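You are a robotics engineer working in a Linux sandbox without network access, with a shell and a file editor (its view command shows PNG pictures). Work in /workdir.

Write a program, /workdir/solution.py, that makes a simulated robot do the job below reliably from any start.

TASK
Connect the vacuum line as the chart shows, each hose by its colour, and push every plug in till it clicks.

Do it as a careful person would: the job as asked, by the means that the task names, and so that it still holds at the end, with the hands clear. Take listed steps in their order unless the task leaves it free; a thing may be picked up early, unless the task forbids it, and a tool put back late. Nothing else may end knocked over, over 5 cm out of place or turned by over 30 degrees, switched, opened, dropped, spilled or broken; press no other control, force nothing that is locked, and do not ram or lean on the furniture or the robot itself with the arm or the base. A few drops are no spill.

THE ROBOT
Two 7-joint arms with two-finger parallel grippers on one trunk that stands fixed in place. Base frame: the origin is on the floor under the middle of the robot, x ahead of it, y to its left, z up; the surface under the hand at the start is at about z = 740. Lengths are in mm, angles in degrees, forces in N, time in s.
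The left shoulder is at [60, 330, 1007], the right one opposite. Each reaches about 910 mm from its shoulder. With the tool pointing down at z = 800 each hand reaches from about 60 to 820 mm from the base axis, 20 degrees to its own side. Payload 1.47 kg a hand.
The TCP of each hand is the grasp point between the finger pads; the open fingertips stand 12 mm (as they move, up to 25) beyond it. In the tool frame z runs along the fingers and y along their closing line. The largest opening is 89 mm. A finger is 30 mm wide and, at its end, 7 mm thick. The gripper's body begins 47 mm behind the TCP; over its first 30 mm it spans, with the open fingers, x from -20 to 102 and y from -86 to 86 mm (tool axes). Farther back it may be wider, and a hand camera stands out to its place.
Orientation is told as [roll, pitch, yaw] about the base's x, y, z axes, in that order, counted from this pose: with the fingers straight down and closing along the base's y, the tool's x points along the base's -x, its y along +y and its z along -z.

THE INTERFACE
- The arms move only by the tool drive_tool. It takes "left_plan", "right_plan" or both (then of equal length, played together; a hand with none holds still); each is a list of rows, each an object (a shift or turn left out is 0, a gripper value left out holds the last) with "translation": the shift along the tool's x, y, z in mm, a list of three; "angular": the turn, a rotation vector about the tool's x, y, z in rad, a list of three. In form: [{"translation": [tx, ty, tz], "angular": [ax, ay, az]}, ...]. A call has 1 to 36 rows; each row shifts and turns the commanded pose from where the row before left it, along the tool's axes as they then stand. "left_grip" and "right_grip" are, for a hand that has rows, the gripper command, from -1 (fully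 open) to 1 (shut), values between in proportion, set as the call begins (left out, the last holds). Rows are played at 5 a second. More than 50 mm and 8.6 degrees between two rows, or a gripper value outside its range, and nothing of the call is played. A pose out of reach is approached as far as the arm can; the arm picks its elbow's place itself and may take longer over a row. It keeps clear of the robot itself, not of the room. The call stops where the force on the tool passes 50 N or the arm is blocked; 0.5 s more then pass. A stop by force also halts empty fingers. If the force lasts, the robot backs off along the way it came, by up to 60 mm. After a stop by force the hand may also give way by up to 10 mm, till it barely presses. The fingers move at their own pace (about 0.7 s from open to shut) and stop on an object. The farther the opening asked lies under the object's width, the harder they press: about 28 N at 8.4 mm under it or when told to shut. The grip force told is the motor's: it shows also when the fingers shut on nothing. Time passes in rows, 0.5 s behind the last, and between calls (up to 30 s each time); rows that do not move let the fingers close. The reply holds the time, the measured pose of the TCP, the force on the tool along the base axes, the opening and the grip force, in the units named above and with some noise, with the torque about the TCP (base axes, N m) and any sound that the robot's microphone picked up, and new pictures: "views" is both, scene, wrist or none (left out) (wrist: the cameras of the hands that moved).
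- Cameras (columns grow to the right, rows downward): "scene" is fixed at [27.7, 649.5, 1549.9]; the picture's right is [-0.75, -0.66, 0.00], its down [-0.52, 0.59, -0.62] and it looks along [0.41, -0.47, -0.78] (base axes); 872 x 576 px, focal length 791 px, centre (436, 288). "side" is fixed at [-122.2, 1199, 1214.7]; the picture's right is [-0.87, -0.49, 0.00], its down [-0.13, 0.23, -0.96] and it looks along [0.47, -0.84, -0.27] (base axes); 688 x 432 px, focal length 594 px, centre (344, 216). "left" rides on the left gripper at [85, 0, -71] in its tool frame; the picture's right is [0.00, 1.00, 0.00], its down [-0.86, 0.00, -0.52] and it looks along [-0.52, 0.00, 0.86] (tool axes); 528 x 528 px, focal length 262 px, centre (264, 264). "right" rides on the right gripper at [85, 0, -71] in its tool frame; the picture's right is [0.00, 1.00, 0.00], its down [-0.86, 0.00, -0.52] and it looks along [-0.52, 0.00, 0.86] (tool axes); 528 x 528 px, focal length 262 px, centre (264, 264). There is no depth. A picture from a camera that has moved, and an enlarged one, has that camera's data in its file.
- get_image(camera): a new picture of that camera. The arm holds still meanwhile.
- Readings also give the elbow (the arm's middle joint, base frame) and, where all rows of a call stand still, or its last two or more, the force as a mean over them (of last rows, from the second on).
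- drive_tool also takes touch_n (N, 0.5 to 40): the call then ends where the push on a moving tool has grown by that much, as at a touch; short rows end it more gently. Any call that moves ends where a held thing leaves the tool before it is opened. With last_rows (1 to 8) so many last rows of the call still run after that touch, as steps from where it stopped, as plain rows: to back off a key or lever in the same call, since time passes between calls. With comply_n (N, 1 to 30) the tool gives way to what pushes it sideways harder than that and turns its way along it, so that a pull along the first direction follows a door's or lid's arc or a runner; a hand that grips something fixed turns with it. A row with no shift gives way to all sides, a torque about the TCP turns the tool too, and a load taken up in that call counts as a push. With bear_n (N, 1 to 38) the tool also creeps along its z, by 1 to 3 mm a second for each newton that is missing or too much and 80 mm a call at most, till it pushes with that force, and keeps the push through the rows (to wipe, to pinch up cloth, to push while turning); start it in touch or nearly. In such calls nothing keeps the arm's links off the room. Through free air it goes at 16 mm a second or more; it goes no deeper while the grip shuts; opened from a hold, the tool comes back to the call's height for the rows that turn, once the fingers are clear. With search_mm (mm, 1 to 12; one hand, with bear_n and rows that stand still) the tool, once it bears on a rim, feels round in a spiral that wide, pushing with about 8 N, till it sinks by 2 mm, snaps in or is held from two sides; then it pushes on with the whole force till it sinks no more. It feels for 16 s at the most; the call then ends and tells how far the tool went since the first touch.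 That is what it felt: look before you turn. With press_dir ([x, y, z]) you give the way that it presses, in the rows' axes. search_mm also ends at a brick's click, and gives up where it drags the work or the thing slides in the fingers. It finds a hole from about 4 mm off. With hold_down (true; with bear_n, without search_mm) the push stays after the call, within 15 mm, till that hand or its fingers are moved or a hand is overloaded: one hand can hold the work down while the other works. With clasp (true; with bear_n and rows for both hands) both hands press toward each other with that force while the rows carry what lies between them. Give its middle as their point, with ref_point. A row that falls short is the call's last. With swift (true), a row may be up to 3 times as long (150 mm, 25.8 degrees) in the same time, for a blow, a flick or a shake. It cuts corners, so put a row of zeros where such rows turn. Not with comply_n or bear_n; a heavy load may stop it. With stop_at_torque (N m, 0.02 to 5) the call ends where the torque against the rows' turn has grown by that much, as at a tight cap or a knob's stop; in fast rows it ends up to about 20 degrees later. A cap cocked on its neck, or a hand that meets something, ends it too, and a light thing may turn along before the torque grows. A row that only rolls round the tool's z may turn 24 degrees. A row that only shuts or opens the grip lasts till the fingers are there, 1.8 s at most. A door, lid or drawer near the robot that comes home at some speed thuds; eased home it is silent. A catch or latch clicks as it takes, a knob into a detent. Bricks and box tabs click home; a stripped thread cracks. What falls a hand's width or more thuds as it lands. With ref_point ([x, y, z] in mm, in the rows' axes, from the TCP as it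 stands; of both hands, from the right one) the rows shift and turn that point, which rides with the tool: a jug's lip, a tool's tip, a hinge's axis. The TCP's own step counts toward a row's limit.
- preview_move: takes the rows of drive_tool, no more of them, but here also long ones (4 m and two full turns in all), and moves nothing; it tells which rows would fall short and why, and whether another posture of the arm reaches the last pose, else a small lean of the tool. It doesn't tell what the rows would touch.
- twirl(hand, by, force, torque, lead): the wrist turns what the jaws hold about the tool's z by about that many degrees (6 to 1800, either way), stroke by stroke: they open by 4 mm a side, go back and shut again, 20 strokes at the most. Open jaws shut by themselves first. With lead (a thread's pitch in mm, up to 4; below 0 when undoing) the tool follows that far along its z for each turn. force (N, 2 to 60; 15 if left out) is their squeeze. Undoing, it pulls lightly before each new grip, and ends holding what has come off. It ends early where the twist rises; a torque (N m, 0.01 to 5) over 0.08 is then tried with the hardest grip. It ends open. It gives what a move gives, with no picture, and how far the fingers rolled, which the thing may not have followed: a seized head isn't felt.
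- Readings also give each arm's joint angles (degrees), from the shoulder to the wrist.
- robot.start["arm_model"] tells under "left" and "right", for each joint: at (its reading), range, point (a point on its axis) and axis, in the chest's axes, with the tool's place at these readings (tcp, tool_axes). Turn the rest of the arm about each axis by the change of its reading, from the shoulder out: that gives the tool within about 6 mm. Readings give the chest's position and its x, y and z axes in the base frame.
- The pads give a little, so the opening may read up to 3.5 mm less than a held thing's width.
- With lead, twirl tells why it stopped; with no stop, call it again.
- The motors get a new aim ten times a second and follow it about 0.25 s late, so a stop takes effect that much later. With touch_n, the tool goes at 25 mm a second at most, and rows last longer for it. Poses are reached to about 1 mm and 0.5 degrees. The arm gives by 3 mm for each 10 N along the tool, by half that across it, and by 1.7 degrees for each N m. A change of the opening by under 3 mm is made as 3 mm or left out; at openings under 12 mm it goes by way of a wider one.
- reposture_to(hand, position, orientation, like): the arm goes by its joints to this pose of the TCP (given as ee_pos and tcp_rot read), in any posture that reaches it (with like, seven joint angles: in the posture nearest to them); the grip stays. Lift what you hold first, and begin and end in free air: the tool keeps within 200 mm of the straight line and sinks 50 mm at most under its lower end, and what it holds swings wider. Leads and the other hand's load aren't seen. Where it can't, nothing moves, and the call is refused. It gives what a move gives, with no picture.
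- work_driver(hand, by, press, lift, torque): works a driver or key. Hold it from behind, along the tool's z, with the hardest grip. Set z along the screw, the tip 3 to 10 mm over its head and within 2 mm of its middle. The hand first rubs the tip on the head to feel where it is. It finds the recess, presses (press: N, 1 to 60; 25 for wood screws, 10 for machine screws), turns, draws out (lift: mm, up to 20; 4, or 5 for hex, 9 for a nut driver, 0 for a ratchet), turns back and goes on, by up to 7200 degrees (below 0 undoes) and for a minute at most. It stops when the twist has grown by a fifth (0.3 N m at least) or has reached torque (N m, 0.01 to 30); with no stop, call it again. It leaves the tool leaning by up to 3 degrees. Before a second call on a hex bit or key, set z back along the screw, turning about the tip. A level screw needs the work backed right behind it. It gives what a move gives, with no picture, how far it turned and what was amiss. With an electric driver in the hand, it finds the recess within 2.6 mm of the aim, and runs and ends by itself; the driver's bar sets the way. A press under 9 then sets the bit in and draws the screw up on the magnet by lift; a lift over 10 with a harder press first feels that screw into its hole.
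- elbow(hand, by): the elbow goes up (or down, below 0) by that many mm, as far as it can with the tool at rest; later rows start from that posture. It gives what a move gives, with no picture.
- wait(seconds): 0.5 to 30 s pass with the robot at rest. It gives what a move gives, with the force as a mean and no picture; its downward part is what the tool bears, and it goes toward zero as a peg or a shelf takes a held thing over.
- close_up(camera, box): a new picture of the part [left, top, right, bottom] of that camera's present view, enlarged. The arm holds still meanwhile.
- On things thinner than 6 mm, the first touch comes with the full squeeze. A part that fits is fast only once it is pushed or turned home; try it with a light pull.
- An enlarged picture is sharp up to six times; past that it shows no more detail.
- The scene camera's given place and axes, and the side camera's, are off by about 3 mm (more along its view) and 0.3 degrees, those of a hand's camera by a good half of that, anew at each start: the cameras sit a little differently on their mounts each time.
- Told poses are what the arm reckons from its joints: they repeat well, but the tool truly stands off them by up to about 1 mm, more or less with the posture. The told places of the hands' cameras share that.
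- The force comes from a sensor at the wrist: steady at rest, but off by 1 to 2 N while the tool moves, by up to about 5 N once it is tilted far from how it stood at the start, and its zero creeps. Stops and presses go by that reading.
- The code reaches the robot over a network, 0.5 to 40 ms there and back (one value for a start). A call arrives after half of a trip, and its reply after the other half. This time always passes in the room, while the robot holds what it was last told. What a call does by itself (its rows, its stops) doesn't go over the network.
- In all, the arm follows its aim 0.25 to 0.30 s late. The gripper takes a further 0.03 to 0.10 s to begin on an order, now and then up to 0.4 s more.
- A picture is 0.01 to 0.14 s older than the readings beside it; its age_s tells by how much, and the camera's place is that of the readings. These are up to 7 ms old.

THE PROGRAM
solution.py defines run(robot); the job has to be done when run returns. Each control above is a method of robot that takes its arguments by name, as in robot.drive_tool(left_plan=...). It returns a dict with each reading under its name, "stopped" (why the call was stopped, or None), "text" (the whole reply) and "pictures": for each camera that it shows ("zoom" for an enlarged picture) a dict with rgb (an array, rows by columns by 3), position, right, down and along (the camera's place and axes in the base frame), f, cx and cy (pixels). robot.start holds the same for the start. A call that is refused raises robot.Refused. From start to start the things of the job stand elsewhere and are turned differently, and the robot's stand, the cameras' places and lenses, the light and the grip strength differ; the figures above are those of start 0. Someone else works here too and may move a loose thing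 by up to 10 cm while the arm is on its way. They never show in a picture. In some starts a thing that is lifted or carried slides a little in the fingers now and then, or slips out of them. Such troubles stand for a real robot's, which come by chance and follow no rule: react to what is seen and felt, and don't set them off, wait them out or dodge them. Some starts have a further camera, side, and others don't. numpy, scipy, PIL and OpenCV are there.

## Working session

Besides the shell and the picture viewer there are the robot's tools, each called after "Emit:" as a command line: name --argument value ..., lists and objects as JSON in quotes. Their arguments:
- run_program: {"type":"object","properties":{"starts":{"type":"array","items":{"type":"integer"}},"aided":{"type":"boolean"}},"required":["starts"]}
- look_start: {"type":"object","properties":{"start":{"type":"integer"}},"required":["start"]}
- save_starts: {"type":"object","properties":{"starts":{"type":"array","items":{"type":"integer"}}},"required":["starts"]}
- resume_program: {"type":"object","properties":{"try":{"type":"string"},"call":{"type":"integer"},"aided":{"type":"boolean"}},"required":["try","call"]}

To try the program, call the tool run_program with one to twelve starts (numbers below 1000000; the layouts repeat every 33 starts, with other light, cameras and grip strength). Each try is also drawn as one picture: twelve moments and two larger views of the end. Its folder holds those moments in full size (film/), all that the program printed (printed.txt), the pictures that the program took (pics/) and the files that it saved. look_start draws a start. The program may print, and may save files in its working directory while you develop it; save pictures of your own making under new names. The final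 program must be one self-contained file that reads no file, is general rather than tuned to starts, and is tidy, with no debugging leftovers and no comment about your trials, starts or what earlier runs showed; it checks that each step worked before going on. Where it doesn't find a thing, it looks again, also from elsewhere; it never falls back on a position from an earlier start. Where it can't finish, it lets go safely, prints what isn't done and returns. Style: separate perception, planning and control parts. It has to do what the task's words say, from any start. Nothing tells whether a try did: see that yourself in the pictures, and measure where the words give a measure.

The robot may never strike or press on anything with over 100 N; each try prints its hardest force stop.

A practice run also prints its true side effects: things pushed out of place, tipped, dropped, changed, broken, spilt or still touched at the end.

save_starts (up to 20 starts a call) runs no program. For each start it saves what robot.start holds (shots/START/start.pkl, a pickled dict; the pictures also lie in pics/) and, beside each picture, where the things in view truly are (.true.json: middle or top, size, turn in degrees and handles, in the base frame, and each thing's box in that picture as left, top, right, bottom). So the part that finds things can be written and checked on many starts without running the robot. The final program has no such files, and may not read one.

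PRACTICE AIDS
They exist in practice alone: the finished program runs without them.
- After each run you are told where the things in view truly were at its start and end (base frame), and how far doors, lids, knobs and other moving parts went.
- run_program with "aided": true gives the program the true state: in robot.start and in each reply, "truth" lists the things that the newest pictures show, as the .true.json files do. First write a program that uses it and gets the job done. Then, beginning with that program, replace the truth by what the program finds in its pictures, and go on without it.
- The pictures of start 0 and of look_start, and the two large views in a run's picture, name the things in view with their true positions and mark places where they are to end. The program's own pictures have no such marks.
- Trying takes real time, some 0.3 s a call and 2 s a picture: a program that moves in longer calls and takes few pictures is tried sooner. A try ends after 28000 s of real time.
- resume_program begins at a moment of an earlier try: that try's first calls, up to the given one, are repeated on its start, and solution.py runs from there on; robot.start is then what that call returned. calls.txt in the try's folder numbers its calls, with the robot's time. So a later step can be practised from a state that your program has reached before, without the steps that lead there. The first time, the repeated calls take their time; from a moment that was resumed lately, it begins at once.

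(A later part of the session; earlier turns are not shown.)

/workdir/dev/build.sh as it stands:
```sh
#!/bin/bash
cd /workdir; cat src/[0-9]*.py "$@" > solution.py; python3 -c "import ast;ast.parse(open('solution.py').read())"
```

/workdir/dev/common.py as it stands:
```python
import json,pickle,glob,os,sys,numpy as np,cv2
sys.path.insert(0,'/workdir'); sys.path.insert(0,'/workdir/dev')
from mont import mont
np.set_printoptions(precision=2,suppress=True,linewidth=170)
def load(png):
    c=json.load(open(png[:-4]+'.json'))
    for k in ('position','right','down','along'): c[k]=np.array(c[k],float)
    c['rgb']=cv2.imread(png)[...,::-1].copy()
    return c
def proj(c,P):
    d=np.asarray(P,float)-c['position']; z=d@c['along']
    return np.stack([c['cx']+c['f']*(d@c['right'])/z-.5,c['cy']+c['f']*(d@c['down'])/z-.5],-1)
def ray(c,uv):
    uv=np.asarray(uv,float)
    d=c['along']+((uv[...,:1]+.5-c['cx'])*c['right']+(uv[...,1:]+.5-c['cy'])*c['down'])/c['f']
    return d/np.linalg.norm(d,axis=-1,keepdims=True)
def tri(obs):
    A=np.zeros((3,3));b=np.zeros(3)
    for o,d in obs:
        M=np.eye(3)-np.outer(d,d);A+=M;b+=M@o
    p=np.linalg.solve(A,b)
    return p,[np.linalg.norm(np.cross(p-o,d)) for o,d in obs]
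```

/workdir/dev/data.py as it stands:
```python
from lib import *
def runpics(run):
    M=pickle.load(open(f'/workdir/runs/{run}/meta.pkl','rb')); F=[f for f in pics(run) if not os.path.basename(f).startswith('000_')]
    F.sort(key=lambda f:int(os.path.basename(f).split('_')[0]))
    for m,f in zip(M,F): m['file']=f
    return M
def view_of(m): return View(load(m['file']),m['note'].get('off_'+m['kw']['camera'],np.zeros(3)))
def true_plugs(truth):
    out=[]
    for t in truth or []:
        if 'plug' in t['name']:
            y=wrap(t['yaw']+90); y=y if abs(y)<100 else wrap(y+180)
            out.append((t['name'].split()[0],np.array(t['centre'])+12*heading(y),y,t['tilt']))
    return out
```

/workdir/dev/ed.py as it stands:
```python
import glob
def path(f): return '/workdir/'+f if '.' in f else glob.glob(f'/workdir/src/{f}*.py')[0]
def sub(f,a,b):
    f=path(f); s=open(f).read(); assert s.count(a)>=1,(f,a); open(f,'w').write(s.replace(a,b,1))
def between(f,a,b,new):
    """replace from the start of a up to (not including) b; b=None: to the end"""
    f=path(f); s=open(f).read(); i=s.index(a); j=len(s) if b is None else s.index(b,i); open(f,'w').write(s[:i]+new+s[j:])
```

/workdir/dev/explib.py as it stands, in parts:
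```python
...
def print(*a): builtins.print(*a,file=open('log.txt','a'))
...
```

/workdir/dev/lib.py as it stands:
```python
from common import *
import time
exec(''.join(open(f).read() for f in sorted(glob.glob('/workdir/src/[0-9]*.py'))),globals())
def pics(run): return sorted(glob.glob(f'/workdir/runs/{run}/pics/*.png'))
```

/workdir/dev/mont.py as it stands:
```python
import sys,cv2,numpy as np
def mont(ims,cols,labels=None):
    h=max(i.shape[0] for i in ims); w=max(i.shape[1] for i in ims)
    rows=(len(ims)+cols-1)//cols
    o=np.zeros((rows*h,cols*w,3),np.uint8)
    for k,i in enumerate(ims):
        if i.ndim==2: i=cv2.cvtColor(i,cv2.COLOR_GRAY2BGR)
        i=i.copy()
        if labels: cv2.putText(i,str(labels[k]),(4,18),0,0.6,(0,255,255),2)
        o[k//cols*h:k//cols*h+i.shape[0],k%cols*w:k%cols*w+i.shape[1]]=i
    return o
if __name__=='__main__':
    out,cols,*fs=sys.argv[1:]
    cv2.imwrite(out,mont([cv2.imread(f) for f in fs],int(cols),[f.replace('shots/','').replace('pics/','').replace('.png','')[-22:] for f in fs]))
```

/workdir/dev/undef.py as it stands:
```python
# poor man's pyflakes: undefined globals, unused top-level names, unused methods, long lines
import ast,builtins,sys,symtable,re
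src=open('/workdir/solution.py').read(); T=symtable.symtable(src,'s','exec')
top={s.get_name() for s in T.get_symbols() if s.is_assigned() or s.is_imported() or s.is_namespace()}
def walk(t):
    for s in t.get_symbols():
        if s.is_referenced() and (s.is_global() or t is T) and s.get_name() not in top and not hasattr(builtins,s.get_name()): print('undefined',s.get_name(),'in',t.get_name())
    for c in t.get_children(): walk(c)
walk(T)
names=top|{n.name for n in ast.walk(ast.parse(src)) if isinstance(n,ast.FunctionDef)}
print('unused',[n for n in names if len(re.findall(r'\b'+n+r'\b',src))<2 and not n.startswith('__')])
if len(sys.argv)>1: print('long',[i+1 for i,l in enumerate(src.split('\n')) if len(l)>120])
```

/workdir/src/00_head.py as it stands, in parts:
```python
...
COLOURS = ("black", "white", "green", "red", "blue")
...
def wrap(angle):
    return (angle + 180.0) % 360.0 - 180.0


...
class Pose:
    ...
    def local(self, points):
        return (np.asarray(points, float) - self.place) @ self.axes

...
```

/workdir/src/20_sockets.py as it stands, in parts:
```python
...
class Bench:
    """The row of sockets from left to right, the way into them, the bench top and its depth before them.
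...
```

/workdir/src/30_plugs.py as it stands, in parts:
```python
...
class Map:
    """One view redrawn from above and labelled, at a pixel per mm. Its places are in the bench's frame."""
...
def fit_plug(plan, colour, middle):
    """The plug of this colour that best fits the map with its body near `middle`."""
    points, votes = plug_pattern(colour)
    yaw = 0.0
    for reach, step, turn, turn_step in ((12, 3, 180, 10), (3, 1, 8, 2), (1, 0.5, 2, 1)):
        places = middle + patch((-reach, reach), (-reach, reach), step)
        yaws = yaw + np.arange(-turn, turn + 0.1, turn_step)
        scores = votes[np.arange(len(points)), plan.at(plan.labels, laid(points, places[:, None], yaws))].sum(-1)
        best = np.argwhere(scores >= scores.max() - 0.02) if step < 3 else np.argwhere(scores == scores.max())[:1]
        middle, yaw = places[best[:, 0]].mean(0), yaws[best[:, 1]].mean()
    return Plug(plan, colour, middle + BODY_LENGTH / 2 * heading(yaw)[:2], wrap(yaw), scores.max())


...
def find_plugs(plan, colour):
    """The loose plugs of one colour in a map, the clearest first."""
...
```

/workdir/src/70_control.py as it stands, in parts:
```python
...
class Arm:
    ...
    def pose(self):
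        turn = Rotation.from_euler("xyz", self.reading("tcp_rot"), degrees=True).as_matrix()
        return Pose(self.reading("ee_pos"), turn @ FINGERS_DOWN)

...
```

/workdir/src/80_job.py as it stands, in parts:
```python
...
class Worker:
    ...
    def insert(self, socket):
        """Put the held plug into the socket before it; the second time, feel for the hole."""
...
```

```bash
cd /workdir/dev && cat t_det.py | head -40; cat > t_det2.py <<'EOF'
from data import *
from multiprocessing import Pool
def one(run):
    out=[]
    for m in runpics(run):
        if 'look_down' not in m['who'] or 'file' not in m: continue
        S,yaw,top,depth=m['note']['bench']; b=Bench(S,yaw,top); b.depth=depth; c=m['note']['colour']
        plan=Map(view_of(m),b); want=m['note']['plug']
        T=[(b.pose.local(t[1])[:2],t[2]-yaw) for t in true_plugs(m['truth']) if t[0]==COLOURS[c]]
        if not T: continue
        t=min(T,key=lambda t:np.linalg.norm(t[0]-want[0]))
        e=min((np.linalg.norm(p.place-t[0])+abs(wrap(p.yaw-t[1])) for p in find_plugs(plan,c)),default=999)
        out.append((run,m['n'],round(float(e),1)))
    return out
if __name__=='__main__':
    runs=[os.path.basename(d) for p in sys.argv[1:] for d in sorted(glob.glob(f'/workdir/runs/{p}*'))]
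    with Pool(2) as p: R=sum(p.map(one,runs),[])
    E=np.array([r[2] for r in R]); print(len(E),np.percentile(E,[50,90,99]),[r for r in R if r[2]>15])
EOF
time python3 t_det2.py 023 024
python3 - <<'EOF'
from ed import *
sub('30','''        best = np.argwhere(scores >= scores.max() - 0.02) if step < 3 else np.argwhere(scores == scores.max())[:1]
''','''        merits = scores + 0.08 * np.cos(np.radians(yaws - yaw))
        best = np.argwhere(merits >= merits.max() - 0.02) if step < 3 else np.argwhere(merits == merits.max())[:1]
''')
sub('30','"""The plug of this colour that best fits the map with its body near `middle`."""','"""The plug of this colour that best fits the map near `middle`. In doubt, it points toward the panels."""')
EOF
python3 t_det2.py 023 024; python3 t_fb.py | tail -24 | grep -c None
```

```text
from data import *
PAL=np.array([[0,0,0],[255,255,255],[0,200,0],[0,0,255],[255,80,0],[0,200,255],[130,130,130],[70,50,70]],np.uint8)
def show(m,plugs=(),rgb=False):
    im=(m.rgb[...,::-1].astype(np.uint8) if rgb else PAL[m.labels]).copy()
    for p in plugs:
        q=(laid(np.array([[-38,-9],[-38,9],[0,9],[18,0],[0,-9]]),p.place,p.yaw)-Map.CORNER)[:,::-1]
        cv2.polylines(im,[np.rint(q).astype(np.int32)],True,(255,0,255),1)
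    return im[::-1,::-1]
if __name__=='__main__':
    ims=[];T=[];Fp=[];E=[]
    for run in('007_start5','007_start0'):
        M=[m for m in runpics(run) if m['note'].get('tag') in('watch','hover')][:21]
        for k,m in enumerate(M):
            b=Bench(*m['note']['bench']); t=time.time(); mp=Map(view_of(m),b); t1=time.time()
            P=sum([find_plugs(mp,c) for c in range(5)],[]); t2=time.time()
            tr=[(COLOURS.index(c),b.pose.local(p),y-b.yaw) for c,p,y,_ in true_plugs(m['truth'])]
            for p in P:
                hit=[x for x in tr if x[0]==p.colour and np.linalg.norm(x[1][:2]-p.place)<10 and x[1][2]<20]
                if hit: T.append(p.score); E.append([m['note']['tag']=='hover',*(p.place-hit[0][1][:2]),p.yaw-hit[0][2]])
                elif p.score>.5: Fp.append((round(p.score,2),p.colour,*p.place.round().tolist()))
            if k in(18,19) and run=='007_start5' or k==6 and run=='007_start0': ims.append(show(mp,[p for p in P if p.score>.6])[:420])
    print(t1-t,t2-t1); print(np.sort(T)[:12],np.median(T)); print(np.array(sorted(set(Fp))[::-1][:25]))
    E=np.array(E); print([(E[E[:,0]==h,1:].mean(0),E[E[:,0]==h,1:].std(0)) for h in(0,1)])
    cv2.imwrite('/tmp/a.png',mont(ims,1))
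320 [2.   3.8  8.82] [('024_start115', 401, 19.2), ('024_start158', 342, 20.7)]
320 [2.   3.8  8.82] [('024_start115', 401, 19.2), ('024_start158', 342, 20.7)]
0
real	0m37.128s
user	1m3.480s
sys	0m3.473s
```

```bash
cd /workdir && dev/build.sh && python3 dev/undef.py long; md5sum solution.py; grep -n "FLUSH =" solution.py
```

```text
unused []
long []
2af7eaf63912bd2ea28e5f602a73efe7  solution.py
1060:FLUSH = 1.2             # the widest gap that a plug that is home may seem to have
```

Emit:
run_program --starts '[139760,644665,853290,253458,815017,733985,436073,424407,233376,664146,712454,500005]'

```text
start 139760: the program ran to its end; ended at 540 s after 335 calls; force stops 0; side effects: none; picture: runs/027_start139760/film.png
truly, at the start (base frame, mm): black hose middle [294.0, 205.0, 740.0]; black hose plug middle [411.0, 267.0, 745.0], turned -88.0 degrees; black hose plug middle [415.0, 151.0, 745.0], turned -88.0 degrees; white hose middle [297.0, 24.0, 742.0]; white hose plug middle [402.0, 93.0, 745.0], turned -85.0 degrees; white hose plug middle [428.0, -14.0, 745.0], turned -83.0 degrees; red hose middle [309.0, 15.0, 742.0]; red hose plug middle [443.0, 29.0, 745.0], turned -106.0 degrees; red hose plug middle [398.0, -84.0, 745.0], turned -113.0 degrees; green hose middle [323.0, -205.0, 740.0]; green hose plug middle [434.0, -141.0, 745.0], turned -83.0 degrees; green hose plug middle [442.0, -213.0, 745.0], turned -67.0 degrees; blue hose middle [370.0, -336.0, 740.0]; blue hose plug middle [503.0, -340.0, 745.0], turned -115.0 degrees; blue hose plug middle [449.0, -442.0, 745.0], turned -118.0 degrees
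truly, at the end (base frame, mm): black hose middle [399.0, 293.0, 757.0]; black hose plug middle [513.0, 355.0, 776.0], turned -87.0 degrees; black hose plug middle [520.0, 243.0, 776.0], turned -87.0 degrees; white hose middle [419.0, 85.0, 757.0]; white hose plug middle [522.0, 197.0, 776.0], turned -87.0 degrees; white hose plug middle [534.0, -16.0, 776.0], turned -87.0 degrees; red hose middle [422.0, -12.0, 760.0]; red hose plug middle [528.0, 95.0, 776.0], turned -87.0 degrees; red hose plug middle [539.0, -108.0, 776.0], turned -87.0 degrees; green hose middle [432.0, -169.0, 756.0]; green hose plug middle [536.0, -62.0, 776.0], turned -87.0 degrees; green hose plug middle [547.0, -264.0, 776.0], turned -87.0 degrees; blue hose middle [442.0, -280.0, 761.0]; blue hose plug middle [541.0, -154.0, 776.0], turned -87.0 degrees; blue hose plug middle [555.0, -394.0, 776.0], turned -87.0 degrees

start 644665: the program ran to its end; ended at 692 s after 411 calls; force stops 0; side effects: none; picture: runs/027_start644665/film.png
truly, at the start (base frame, mm): black hose middle [347.0, 337.0, 744.0]; black hose plug middle [478.0, 358.0, 748.0], turned -107.0 degrees; black hose plug middle [445.0, 247.0, 748.0], turned -107.0 degrees; white hose middle [344.0, 259.0, 746.0]; white hose plug middle [468.0, 307.0, 748.0], turned -95.0 degrees; white hose plug middle [458.0, 192.0, 748.0], turned -95.0 degrees; red hose middle [358.0, 7.0, 746.0]; red hose plug middle [488.0, 26.0, 748.0], turned -107.0 degrees; red hose plug middle [458.0, -73.0, 748.0], turned -102.0 degrees; green hose middle [361.0, 35.0, 744.0]; green hose plug middle [470.0, 94.0, 748.0], turned -93.0 degrees; green hose plug middle [490.0, -23.0, 748.0], turned -93.0 degrees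; blue hose middle [375.0, -212.0, 744.0]; blue hose plug middle [493.0, -152.0, 748.0], turned -89.0 degrees; blue hose plug middle [495.0, -268.0, 748.0], turned -89.0 degrees
truly, at the end (base frame, mm): black hose middle [381.0, 403.0, 760.0]; black hose plug middle [492.0, 469.0, 780.0], turned -85.0 degrees; black hose plug middle [503.0, 358.0, 780.0], turned -84.0 degrees; white hose middle [408.0, 196.0, 760.0]; white hose plug middle [507.0, 312.0, 780.0], turned -84.0 degrees; white hose plug middle [526.0, 100.0, 780.0], turned -85.0 degrees; red hose middle [415.0, 99.0, 761.0]; red hose plug middle [516.0, 210.0, 780.0], turned -84.0 degrees; red hose plug middle [535.0, 8.0, 780.0], turned -85.0 degrees; green hose middle [428.0, -53.0, 764.0]; green hose plug middle [531.0, 54.0, 780.0], turned -84.0 degrees; green hose plug middle [549.0, -148.0, 780.0], turned -86.0 degrees; blue hose middle [444.0, -167.0, 768.0]; blue hose plug middle [539.0, -38.0, 779.0], turned -85.0 degrees; blue hose plug middle [561.0, -277.0, 780.0], turned -85.0 degrees

start 853290: the program ran to its end; ended at 680 s after 403 calls; force stops 0; side effects: none; picture: runs/027_start853290/film.png
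truly, at the start (base frame, mm): black hose middle [411.0, 134.0, 749.0]; black hose plug middle [504.0, 241.0, 751.0], turned -63.0 degrees; black hose plug middle [534.0, 125.0, 751.0], turned -65.0 degrees; white hose middle [401.0, 4.0, 747.0]; white hose plug middle [498.0, 91.0, 752.0], turned -80.0 degrees; white hose plug middle [538.0, -40.0, 751.0], turned -83.0 degrees; red hose middle [518.0, 6.0, 749.0]; red hose plug middle [646.0, 53.0, 751.0], turned -99.0 degrees; red hose plug middle [627.0, -61.0, 751.0], turned -99.0 degrees; green hose middle [545.0, -249.0, 748.0]; green hose plug middle [608.0, -132.0, 751.0], turned -54.0 degrees; green hose plug middle [676.0, -226.0, 751.0], turned -54.0 degrees; blue hose middle [486.0, -315.0, 746.0]; blue hose plug middle [571.0, -213.0, 751.0], turned -65.0 degrees; blue hose plug middle [618.0, -319.0, 751.0], turned -66.0 degrees
truly, at the end (base frame, mm): black hose middle [504.0, 248.0, 772.0]; black hose plug middle [585.0, 363.0, 782.0], turned -76.0 degrees; black hose plug middle [611.0, 254.0, 782.0], turned -76.0 degrees; white hose middle [539.0, 89.0, 763.0]; white hose plug middle [622.0, 209.0, 782.0], turned -76.0 degrees; white hose plug middle [671.0, 3.0, 782.0], turned -77.0 degrees; red hose middle [562.0, -20.0, 768.0]; red hose plug middle [645.0, 110.0, 782.0], turned -76.0 degrees; red hose plug middle [692.0, -87.0, 782.0], turned -77.0 degrees; green hose middle [597.0, -167.0, 765.0]; green hose plug middle [682.0, -42.0, 782.0], turned -76.0 degrees; green hose plug middle [729.0, -240.0, 782.0], turned -77.0 degrees; blue hose middle [629.0, -273.0, 763.0]; blue hose plug middle [703.0, -132.0, 782.0], turned -76.0 degrees; blue hose plug middle [759.0, -366.0, 782.0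], turned -77.0 degrees

start 253458: the program ran to its end; ended at 558 s after 333 calls; force stops 0; side effects: none; picture: runs/027_start253458/film.png
truly, at the start (base frame, mm): black hose middle [428.0, 272.0, 739.0]; black hose plug middle [564.0, 285.0, 743.0], turned -108.0 degrees; black hose plug middle [516.0, 178.0, 743.0], turned -109.0 degrees; white hose middle [349.0, 196.0, 741.0]; white hose plug middle [475.0, 239.0, 744.0], turned -96.0 degrees; white hose plug middle [461.0, 129.0, 743.0], turned -95.0 degrees; red hose middle [368.0, -110.0, 739.0]; red hose plug middle [460.0, -20.0, 743.0], turned -72.0 degrees; red hose plug middle [503.0, -125.0, 743.0], turned -73.0 degrees; green hose middle [398.0, -154.0, 741.0]; green hose plug middle [512.0, -82.0, 743.0], turned -82.0 degrees; green hose plug middle [520.0, -196.0, 743.0], turned -81.0 degrees; blue hose middle [360.0, -332.0, 739.0]; blue hose plug middle [474.0, -273.0, 743.0], turned -88.0 degrees; blue hose plug middle [483.0, -358.0, 743.0], turned -76.0 degrees
truly, at the end (base frame, mm): black hose middle [509.0, 317.0, 757.0]; black hose plug middle [627.0, 387.0, 775.0], turned -95.0 degrees; black hose plug middle [616.0, 276.0, 775.0], turned -95.0 degrees; white hose middle [500.0, 155.0, 761.0]; white hose plug middle [612.0, 231.0, 775.0], turned -96.0 degrees; white hose plug middle [591.0, 19.0, 775.0], turned -96.0 degrees; red hose middle [481.0, 39.0, 759.0]; red hose plug middle [602.0, 129.0, 775.0], turned -95.0 degrees; red hose plug middle [582.0, -73.0, 775.0], turned -96.0 degrees; green hose middle [466.0, -118.0, 758.0]; green hose plug middle [587.0, -28.0, 775.0], turned -95.0 degrees; green hose plug middle [567.0, -229.0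, 775.0], turned -96.0 degrees; blue hose middle [460.0, -229.0, 762.0]; blue hose plug middle [578.0, -119.0, 775.0], turned -95.0 degrees; blue hose plug middle [554.0, -359.0, 775.0], turned -95.0 degrees

start 815017: the program ran to its end; ended at 695 s after 420 calls; force stops 0; side effects: none; picture: runs/027_start815017/film.png
truly, at the start (base frame, mm): black hose middle [281.0, 442.0, 751.0]; black hose plug middle [413.0, 443.0, 755.0], turned -116.0 degrees; black hose plug middle [363.0, 338.0, 755.0], turned -116.0 degrees; white hose middle [275.0, 165.0, 753.0]; white hose plug middle [397.0, 119.0, 755.0], turned -133.0 degrees; white hose plug middle [348.0, 77.0, 755.0], turned -111.0 degrees; red hose middle [330.0, 158.0, 751.0]; red hose plug middle [460.0, 175.0, 755.0], turned -112.0 degrees; red hose plug middle [424.0, 63.0, 755.0], turned -108.0 degrees; green hose middle [294.0, -135.0, 753.0]; green hose plug middle [385.0, -33.0, 755.0], turned -66.0 degrees; green hose plug middle [422.0, -145.0, 755.0], turned -67.0 degrees; blue hose middle [280.0, -244.0, 752.0]; blue hose plug middle [398.0, -206.0, 756.0], turned -102.0 degrees; blue hose plug middle [398.0, -310.0, 755.0], turned -95.0 degrees
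truly, at the end (base frame, mm): black hose middle [369.0, 389.0, 767.0]; black hose plug middle [484.0, 449.0, 786.0], turned -88.0 degrees; black hose plug middle [488.0, 337.0, 786.0], turned -88.0 degrees; white hose middle [383.0, 181.0, 770.0]; white hose plug middle [489.0, 291.0, 786.0], turned -87.0 degrees; white hose plug middle [497.0, 78.0, 786.0], turned -88.0 degrees; red hose middle [386.0, 84.0, 767.0]; red hose plug middle [493.0, 189.0, 786.0], turned -88.0 degrees; red hose plug middle [500.0, -14.0, 786.0], turned -88.0 degrees; green hose middle [390.0, -73.0, 771.0]; green hose plug middle [498.0, 32.0, 786.0], turned -88.0 degrees; green hose plug middle [505.0, -171.0, 786.0], turned -88.0 degrees; blue hose middle [400.0, -183.0, 768.0]; blue hose plug middle [501.0, -60.0, 786.0], turned -88.0 degrees; blue hose plug middle [509.0, -300.0, 786.0], turned -89.0 degrees

start 733985: the program ran to its end; ended at 558 s after 332 calls; force stops 0; side effects: none; picture: runs/027_start733985/film.png
truly, at the start (base frame, mm): black hose middle [299.0, 235.0, 735.0]; black hose plug middle [426.0, 271.0, 740.0], turned -100.0 degrees; black hose plug middle [406.0, 157.0, 740.0], turned -100.0 degrees; white hose middle [360.0, 33.0, 738.0]; white hose plug middle [476.0, 76.0, 740.0], turned -97.0 degrees; white hose plug middle [483.0, -4.0, 741.0], turned -82.0 degrees; red hose middle [419.0, 9.0, 736.0]; red hose plug middle [555.0, 17.0, 740.0], turned -113.0 degrees; red hose plug middle [502.0, -91.0, 740.0], turned -111.0 degrees; green hose middle [371.0, -246.0, 738.0]; green hose plug middle [459.0, -148.0, 740.0], turned -68.0 degrees; green hose plug middle [505.0, -258.0, 741.0], turned -72.0 degrees;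 blue hose middle [455.0, -336.0, 736.0]; blue hose plug middle [587.0, -339.0, 740.0], turned -118.0 degrees; blue hose plug middle [534.0, -442.0, 740.0], turned -117.0 degrees
truly, at the end (base frame, mm): black hose middle [479.0, 282.0, 753.0]; black hose plug middle [597.0, 339.0, 772.0], turned -90.0 degrees; black hose plug middle [597.0, 227.0, 772.0], turned -90.0 degrees; white hose middle [487.0, 74.0, 755.0]; white hose plug middle [597.0, 181.0, 772.0], turned -90.0 degrees; white hose plug middle [598.0, -32.0, 772.0], turned -90.0 degrees; red hose middle [487.0, -23.0, 753.0]; red hose plug middle [597.0, 79.0, 772.0], turned -90.0 degrees; red hose plug middle [598.0, -124.0, 772.0], turned -90.0 degrees; green hose middle [488.0, -182.0, 752.0]; green hose plug middle [598.0, -78.0, 772.0], turned -89.0 degrees; green hose plug middle [598.0, -281.0, 772.0], turned -90.0 degrees; blue hose middle [492.0, -291.0, 757.0]; blue hose plug middle [598.0, -171.0, 772.0], turned -89.0 degrees; blue hose plug middle [599.0, -411.0, 772.0], turned -91.0 degrees

start 436073: the program ran to its end; ended at 590 s after 385 calls; force stops 0; side effects: none; picture: runs/027_start436073/film.png
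truly, at the start (base frame, mm): black hose middle [452.0, 196.0, 739.0]; black hose plug middle [557.0, 282.0, 741.0], turned -74.0 degrees; black hose plug middle [578.0, 170.0, 741.0], turned -75.0 degrees; white hose middle [492.0, 219.0, 738.0]; white hose plug middle [624.0, 216.0, 741.0], turned -120.0 degrees; white hose plug middle [557.0, 91.0, 742.0], turned -131.0 degrees; red hose middle [506.0, -113.0, 737.0]; red hose plug middle [634.0, -81.0, 741.0], turned -102.0 degrees; red hose plug middle [610.0, -194.0, 741.0], turned -102.0 degrees; green hose middle [450.0, -94.0, 739.0]; green hose plug middle [550.0, -13.0, 741.0], turned -76.0 degrees; green hose plug middle [580.0, -114.0, 742.0], turned -75.0 degrees; blue hose middle [507.0, -357.0, 737.0]; blue hose plug middle [628.0, -302.0, 741.0], turned -91.0 degrees; blue hose plug middle [625.0, -418.0, 741.0], turned -91.0 degrees
truly, at the end (base frame, mm): black hose middle [632.0, 290.0, 755.0]; black hose plug middle [752.0, 354.0, 773.0], turned -96.0 degrees; black hose plug middle [740.0, 242.0, 773.0], turned -96.0 degrees; white hose middle [626.0, 127.0, 760.0]; white hose plug middle [735.0, 197.0, 773.0], turned -97.0 degrees; white hose plug middle [712.0, -15.0, 773.0], turned -97.0 degrees; red hose middle [602.0, 6.0, 756.0]; red hose plug middle [724.0, 95.0, 773.0], turned -96.0 degrees; red hose plug middle [702.0, -106.0, 773.0], turned -97.0 degrees; green hose middle [585.0, -149.0, 755.0]; green hose plug middle [707.0, -61.0, 773.0], turned -96.0 degrees; green hose plug middle [685.0, -262.0, 773.0], turned -97.0 degrees; blue hose middle [579.0, -260.0, 758.0]; blue hose plug middle [697.0, -152.0, 773.0], turned -96.0 degrees; blue hose plug middle [671.0, -392.0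, 773.0], turned -97.0 degrees

start 424407: the program ran to its end; ended at 576 s after 336 calls; force stops 0; side effects: none; picture: runs/027_start424407/film.png
truly, at the start (base frame, mm): black hose middle [505.0, 296.0, 752.0]; black hose plug middle [629.0, 339.0, 755.0], turned -97.0 degrees; black hose plug middle [617.0, 221.0, 756.0], turned -100.0 degrees; white hose middle [607.0, 244.0, 751.0]; white hose plug middle [735.0, 282.0, 755.0], turned -100.0 degrees; white hose plug middle [715.0, 167.0, 755.0], turned -100.0 degrees; red hose middle [504.0, -95.0, 753.0]; red hose plug middle [611.0, -4.0, 756.0], turned -73.0 degrees; red hose plug middle [631.0, -144.0, 755.0], turned -85.0 degrees; green hose middle [521.0, 33.0, 751.0]; green hose plug middle [652.0, 26.0, 755.0], turned -119.0 degrees; green hose plug middle [597.0, -80.0, 755.0], turned -122.0 degrees; blue hose middle [438.0, -185.0, 753.0]; blue hose plug middle [558.0, -130.0, 756.0], turned -90.0 degrees; blue hose plug middle [557.0, -238.0, 755.0], turned -88.0 degrees
truly, at the end (base frame, mm): black hose middle [671.0, 355.0, 768.0]; black hose plug middle [794.0, 398.0, 787.0], turned -96.0 degrees; black hose plug middle [781.0, 286.0, 787.0], turned -96.0 degrees; white hose middle [655.0, 147.0, 767.0]; white hose plug middle [776.0, 240.0, 787.0], turned -96.0 degrees; white hose plug middle [752.0, 29.0, 787.0], turned -97.0 degrees; red hose middle [643.0, 51.0, 769.0]; red hose plug middle [764.0, 139.0, 787.0], turned -96.0 degrees; red hose plug middle [741.0, -62.0, 787.0], turned -97.0 degrees; green hose middle [624.0, -105.0, 773.0]; green hose plug middle [746.0, -17.0, 787.0], turned -96.0 degrees; green hose plug middle [724.0, -218.0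, 787.0], turned -97.0 degrees; blue hose middle [618.0, -216.0, 770.0]; blue hose plug middle [736.0, -108.0, 787.0], turned -96.0 degrees; blue hose plug middle [709.0, -348.0, 787.0], turned -97.0 degrees

start 233376: the program ran to its end; ended at 556 s after 341 calls; force stops 0; side effects: none; picture: runs/027_start233376/film.png
truly, at the start (base frame, mm): black hose middle [317.0, 411.0, 752.0]; black hose plug middle [418.0, 497.0, 756.0], turned -76.0 degrees; black hose plug middle [447.0, 384.0, 756.0], turned -76.0 degrees; white hose middle [340.0, 257.0, 752.0]; white hose plug middle [458.0, 317.0, 756.0], turned -89.0 degrees; white hose plug middle [460.0, 201.0, 756.0], turned -89.0 degrees; red hose middle [347.0, -8.0, 754.0]; red hose plug middle [473.0, 27.0, 756.0], turned -99.0 degrees; red hose plug middle [456.0, -85.0, 756.0], turned -100.0 degrees; green hose middle [260.0, 23.0, 752.0]; green hose plug middle [373.0, 92.0, 756.0], turned -84.0 degrees; green hose plug middle [385.0, -23.0, 756.0], turned -85.0 degrees; blue hose middle [310.0, -282.0, 752.0]; blue hose plug middle [401.0, -186.0, 756.0], turned -70.0 degrees; blue hose plug middle [441.0, -295.0, 756.0], turned -70.0 degrees
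truly, at the end (base frame, mm): black hose middle [382.0, 404.0, 768.0]; black hose plug middle [498.0, 464.0, 787.0], turned -88.0 degrees; black hose plug middle [501.0, 352.0, 787.0], turned -88.0 degrees; white hose middle [396.0, 197.0, 769.0]; white hose plug middle [502.0, 306.0, 787.0], turned -88.0 degrees; white hose plug middle [508.0, 93.0, 787.0], turned -88.0 degrees; red hose middle [396.0, 101.0, 772.0]; red hose plug middle [505.0, 204.0, 787.0], turned -88.0 degrees; red hose plug middle [511.0, 1.0, 787.0], turned -89.0 degrees; green hose middle [402.0, -57.0, 769.0]; green hose plug middle [509.0, 47.0, 788.0], turned -89.0 degrees; green hose plug middle [515.0, -156.0, 787.0], turned -89.0 degrees; blue hose middle [411.0, -168.0, 768.0]; blue hose plug middle [512.0, -45.0, 787.0], turned -88.0 degrees; blue hose plug middle [519.0, -286.0, 787.0], turned -89.0 degrees

start 664146: the program ran to its end; ended at 569 s after 361 calls; force stops 0; side effects: none; picture: runs/027_start664146/film.png
truly, at the start (base frame, mm): black hose middle [488.0, 374.0, 754.0]; black hose plug middle [597.0, 450.0, 758.0], turned -81.0 degrees; black hose plug middle [615.0, 336.0, 758.0], turned -81.0 degrees; white hose middle [418.0, 175.0, 755.0]; white hose plug middle [516.0, 260.0, 758.0], turned -73.0 degrees; white hose plug middle [548.0, 158.0, 759.0], turned -73.0 degrees; red hose middle [511.0, 81.0, 755.0]; red hose plug middle [642.0, 92.0, 758.0], turned -109.0 degrees; red hose plug middle [605.0, -7.0, 758.0], turned -107.0 degrees; green hose middle [474.0, 13.0, 754.0]; green hose plug middle [602.0, 48.0, 758.0], turned -102.0 degrees; green hose plug middle [581.0, -66.0, 758.0], turned -101.0 degrees; blue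 hose middle [406.0, -297.0, 754.0]; blue hose plug middle [525.0, -239.0, 758.0], turned -90.0 degrees; blue hose plug middle [525.0, -355.0, 758.0], turned -90.0 degrees
truly, at the end (base frame, mm): black hose middle [600.0, 376.0, 771.0]; black hose plug middle [723.0, 416.0, 789.0], turned -97.0 degrees; black hose plug middle [709.0, 305.0, 789.0], turned -97.0 degrees; white hose middle [581.0, 167.0, 774.0]; white hose plug middle [704.0, 259.0, 789.0], turned -97.0 degrees; white hose plug middle [678.0, 48.0, 790.0], turned -97.0 degrees; red hose middle [569.0, 71.0, 772.0]; red hose plug middle [691.0, 158.0, 790.0], turned -97.0 degrees; red hose plug middle [667.0, -43.0, 790.0], turned -97.0 degrees; green hose middle [550.0, -85.0, 770.0]; green hose plug middle [672.0, 2.0, 790.0], turned -97.0 degrees; green hose plug middle [648.0, -199.0, 790.0], turned -97.0 degrees; blue hose middle [541.0, -196.0, 776.0]; blue hose plug middle [661.0, -89.0, 790.0], turned -97.0 degrees; blue hose plug middle [632.0, -328.0, 790.0], turned -97.0 degrees

start 712454: the program ran to its end; ended at 575 s after 348 calls; force stops 0; side effects: none; picture: runs/027_start712454/film.png
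truly, at the start (base frame, mm): black hose middle [325.0, 377.0, 741.0]; black hose plug middle [429.0, 459.0, 745.0], turned -78.0 degrees; black hose plug middle [454.0, 346.0, 745.0], turned -77.0 degrees; white hose middle [375.0, 252.0, 741.0]; white hose plug middle [504.0, 285.0, 745.0], turned -102.0 degrees; white hose plug middle [480.0, 171.0, 745.0], turned -102.0 degrees; red hose middle [365.0, 14.0, 744.0]; red hose plug middle [474.0, 99.0, 745.0], turned -76.0 degrees; red hose plug middle [487.0, -16.0, 745.0], turned -76.0 degrees; green hose middle [385.0, -104.0, 743.0]; green hose plug middle [501.0, -74.0, 746.0], turned -107.0 degrees; green hose plug middle [502.0, -181.0, 745.0], turned -102.0 degrees; blue hose middle [335.0, -150.0, 743.0]; blue hose plug middle [466.0, -147.0, 745.0], turned -114.0 degrees; blue hose plug middle [424.0, -244.0, 745.0], turned -111.0 degrees
truly, at the end (base frame, mm): black hose middle [450.0, 364.0, 758.0]; black hose plug middle [564.0, 427.0, 777.0], turned -86.0 degrees; black hose plug middle [571.0, 315.0, 777.0], turned -86.0 degrees; white hose middle [472.0, 156.0, 757.0]; white hose plug middle [574.0, 269.0, 777.0], turned -86.0 degrees; white hose plug middle [588.0, 57.0, 777.0], turned -86.0 degrees; red hose middle [477.0, 59.0, 761.0]; red hose plug middle [581.0, 168.0, 777.0], turned -86.0 degrees; red hose plug middle [594.0, -35.0, 777.0], turned -86.0 degrees; green hose middle [487.0, -97.0, 757.0]; green hose plug middle [591.0, 11.0, 777.0], turned -86.0 degrees; green hose plug middle [605.0, -191.0, 777.0], turned -87.0 degrees; blue hose middle [499.0, -208.0, 763.0]; blue hose plug middle [597.0, -81.0, 777.0], turned -86.0 degrees; blue hose plug middle [613.0, -321.0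, 777.0], turned -87.0 degrees

start 500005: the program ran to its end; ended at 1089 s after 667 calls; force stops 0; side effects: none; picture: runs/027_start500005/film.png
truly, at the start (base frame, mm): black hose middle [248.0, 244.0, 741.0]; black hose plug middle [333.0, 340.0, 744.0], turned -69.0 degrees; black hose plug middle [383.0, 239.0, 745.0], turned -69.0 degrees; white hose middle [357.0, 213.0, 740.0]; white hose plug middle [479.0, 266.0, 744.0], turned -92.0 degrees; white hose plug middle [474.0, 150.0, 744.0], turned -92.0 degrees; red hose middle [379.0, -122.0, 741.0]; red hose plug middle [395.0, 1.0, 744.0], turned -37.0 degrees; red hose plug middle [491.0, -45.0, 745.0], turned -31.0 degrees; green hose middle [386.0, -129.0, 744.0]; green hose plug middle [517.0, -136.0, 744.0], turned -119.0 degrees; green hose plug middle [465.0, -238.0, 744.0], turned -120.0 degrees; blue hose middle [432.0, -235.0, 744.0]; blue hose plug middle [558.0, -192.0, 744.0], turned -97.0 degrees; blue hose plug middle [543.0, -306.0, 744.0], turned -96.0 degrees
truly, at the end (base frame, mm): black hose middle [393.0, 295.0, 756.0]; black hose plug middle [503.0, 365.0, 775.0], turned -83.0 degrees; black hose plug middle [517.0, 254.0, 775.0], turned -83.0 degrees; white hose middle [427.0, 89.0, 759.0]; white hose plug middle [523.0, 208.0, 775.0], turned -82.0 degrees; white hose plug middle [549.0, -3.0, 775.0], turned -84.0 degrees; red hose middle [439.0, -8.0, 756.0]; red hose plug middle [536.0, 107.0, 775.0], turned -82.0 degrees; red hose plug middle [561.0, -94.0, 776.0], turned -83.0 degrees; green hose middle [458.0, -159.0, 758.0]; green hose plug middle [555.0, -49.0, 775.0], turned -83.0 degrees; green hose plug middle [581.0, -250.0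, 775.0], turned -84.0 degrees; blue hose middle [477.0, -273.0, 762.0]; blue hose plug middle [567.0, -140.0, 775.0], turned -82.0 degrees; blue hose plug middle [597.0, -379.0, 775.0], turned -84.0 degrees
```

```bash
cd /workdir; wc -c runs/027_*/printed.txt | tail -1; cat > dev/cs.py <<'EOF'
import sys,glob,os
sys.path.insert(0,'/workdir/dev')
from common import *
r=sys.argv[1]; d=f'/workdir/runs/{r}/'
L=[l.split() for l in open(d+'calls.txt')]
if len(sys.argv)==2:
    s=""
    for l in L:
        c={"get_image":"I","close_up":"z","reposture_to":"R","drive_tool":"."}.get(l[3],"?")
        if c=="I" and not s.endswith("I"): s+=f"\n{l[0]}:"
        s+=c
    print(r,s)
else:
    pc=[int(l[0]) for l in L if l[3] in('get_image','close_up')]
    F=sorted((f for f in glob.glob(d+'pics/*.png') if not os.path.basename(f).startswith('000_')),key=lambda f:int(os.path.basename(f).split('_')[0]))
    m=dict(zip(pc,F)); ns=[min(k for k in pc if k>=int(n)) for n in sys.argv[2].split(',')]
    cv2.imwrite('/workdir/view/m.png',mont([cv2.resize(cv2.imread(m[n]),(320,320),interpolation=cv2.INTER_AREA) for n in ns],5,[str(n) for n in ns]))
EOF
python3 dev/cs.py 027_start500005
```

```text
0 total
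027_start500005 
1:IIRR
5:Izz
8:IzzRR
13:IzRR
17:IIR......R
27:IIRz....z....z.............R
55:IIRRz....z....z.............RR
85:IIRRz....z....z...............RR
117:IIRz....z....z................R
148:IIRz....z....z..............R
177:IIRRz....z....z........z...z.............RR
220:IIRz.....z....z...........z...z........R
260:IIRRzzzzRRzzzzRRzRRzRR.........RR
293:IIRRzzzzRRz...........RRz
318:IIRRzzzzRRzzzzRRzRR.........RR
348:IIRRz...........RRz
367:IIRRz...........RRz
386:IIRzRzRR.........RR
405:IIRRz....z....z...............RR
437:IIRRzRR.........RR
455:IIRRz...........RRz
474:IIRRzRR.........RR
492:IIRRzRRzRR.........RR
513:IIRRz...........RRz
532:IIRRzRR.........RR
550:IIRRzRR..........RR
569:IIRRz....z....z...........RR
597:IIRRzRRzRR.........RR
618:IIRRz....z....z......z...z............RRzzzzzzzzzz
```

```bash
cd /workdir && python3 dev/cs.py 027_start500005 223,276,303,334,352,371,389,409,441,459,478,517,536,573,622
```

```text
(no output)
```

View /workdir/view/m.png

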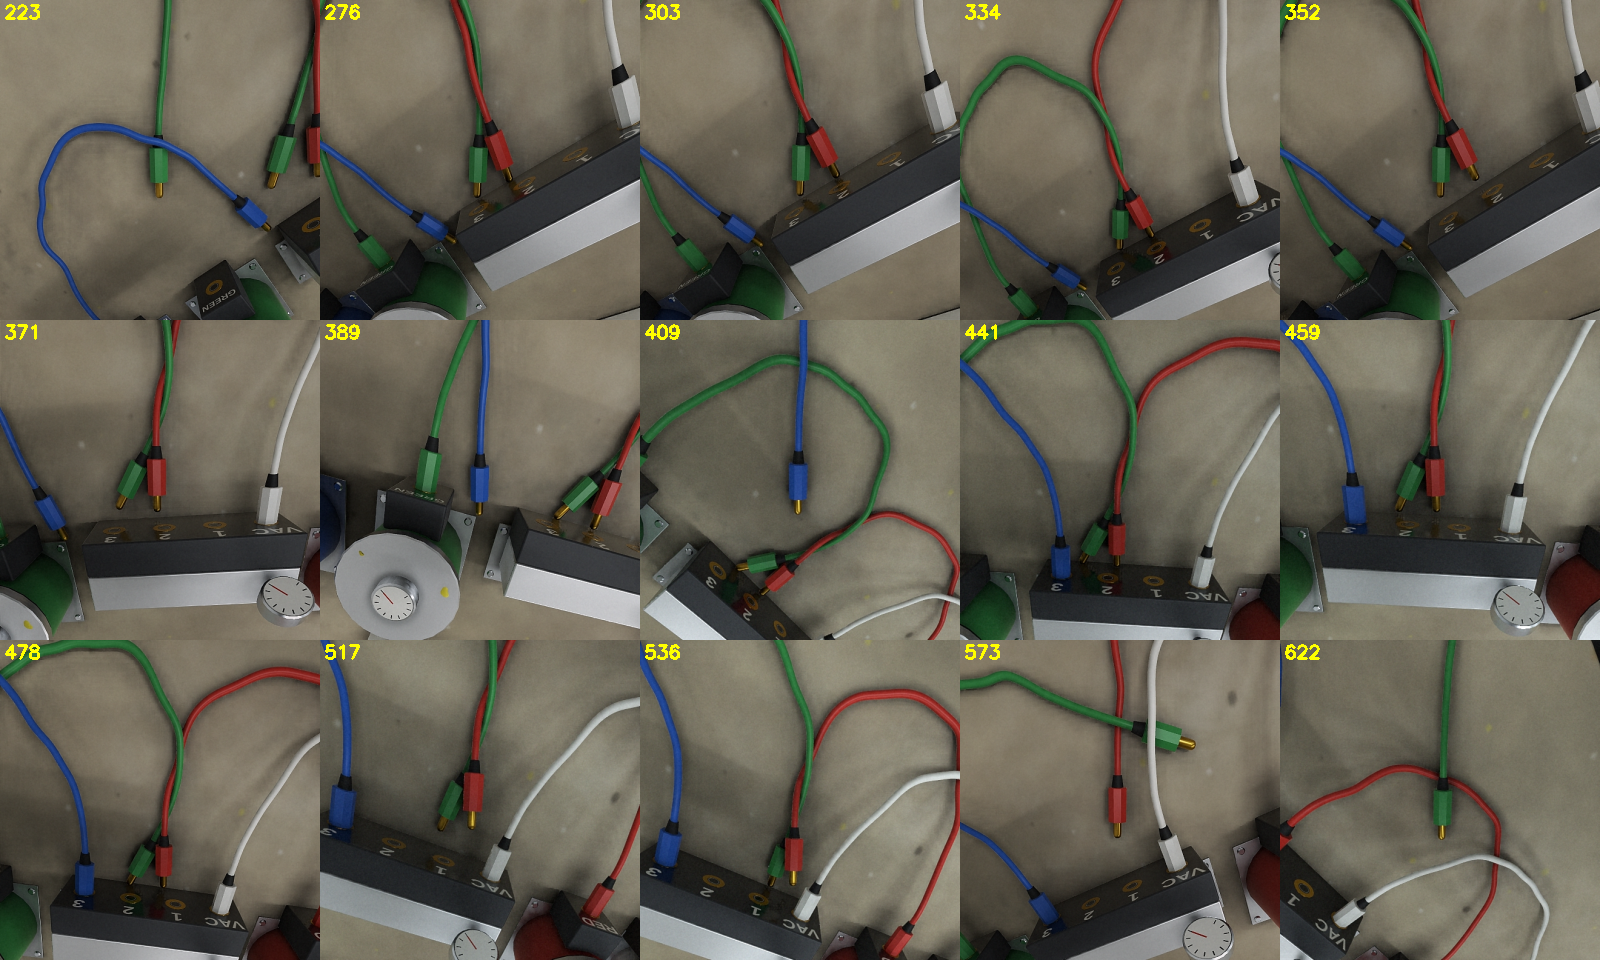

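```bash
cd /workdir && md5sum solution.py && python3 -c "
import random
s=[random.randrange(1000,1000000) for _ in range(12)]; print(s,[x%33 for x in s])"
```

```text
2af7eaf63912bd2ea28e5f602a73efe7  solution.py
[506372, 538932, 811905, 588939, 361002, 234354, 316293, 88765, 474109, 463417, 376120, 716731] [20, 9, 6, 21, 15, 21, 21, 28, 31, 31, 19, 4]
```

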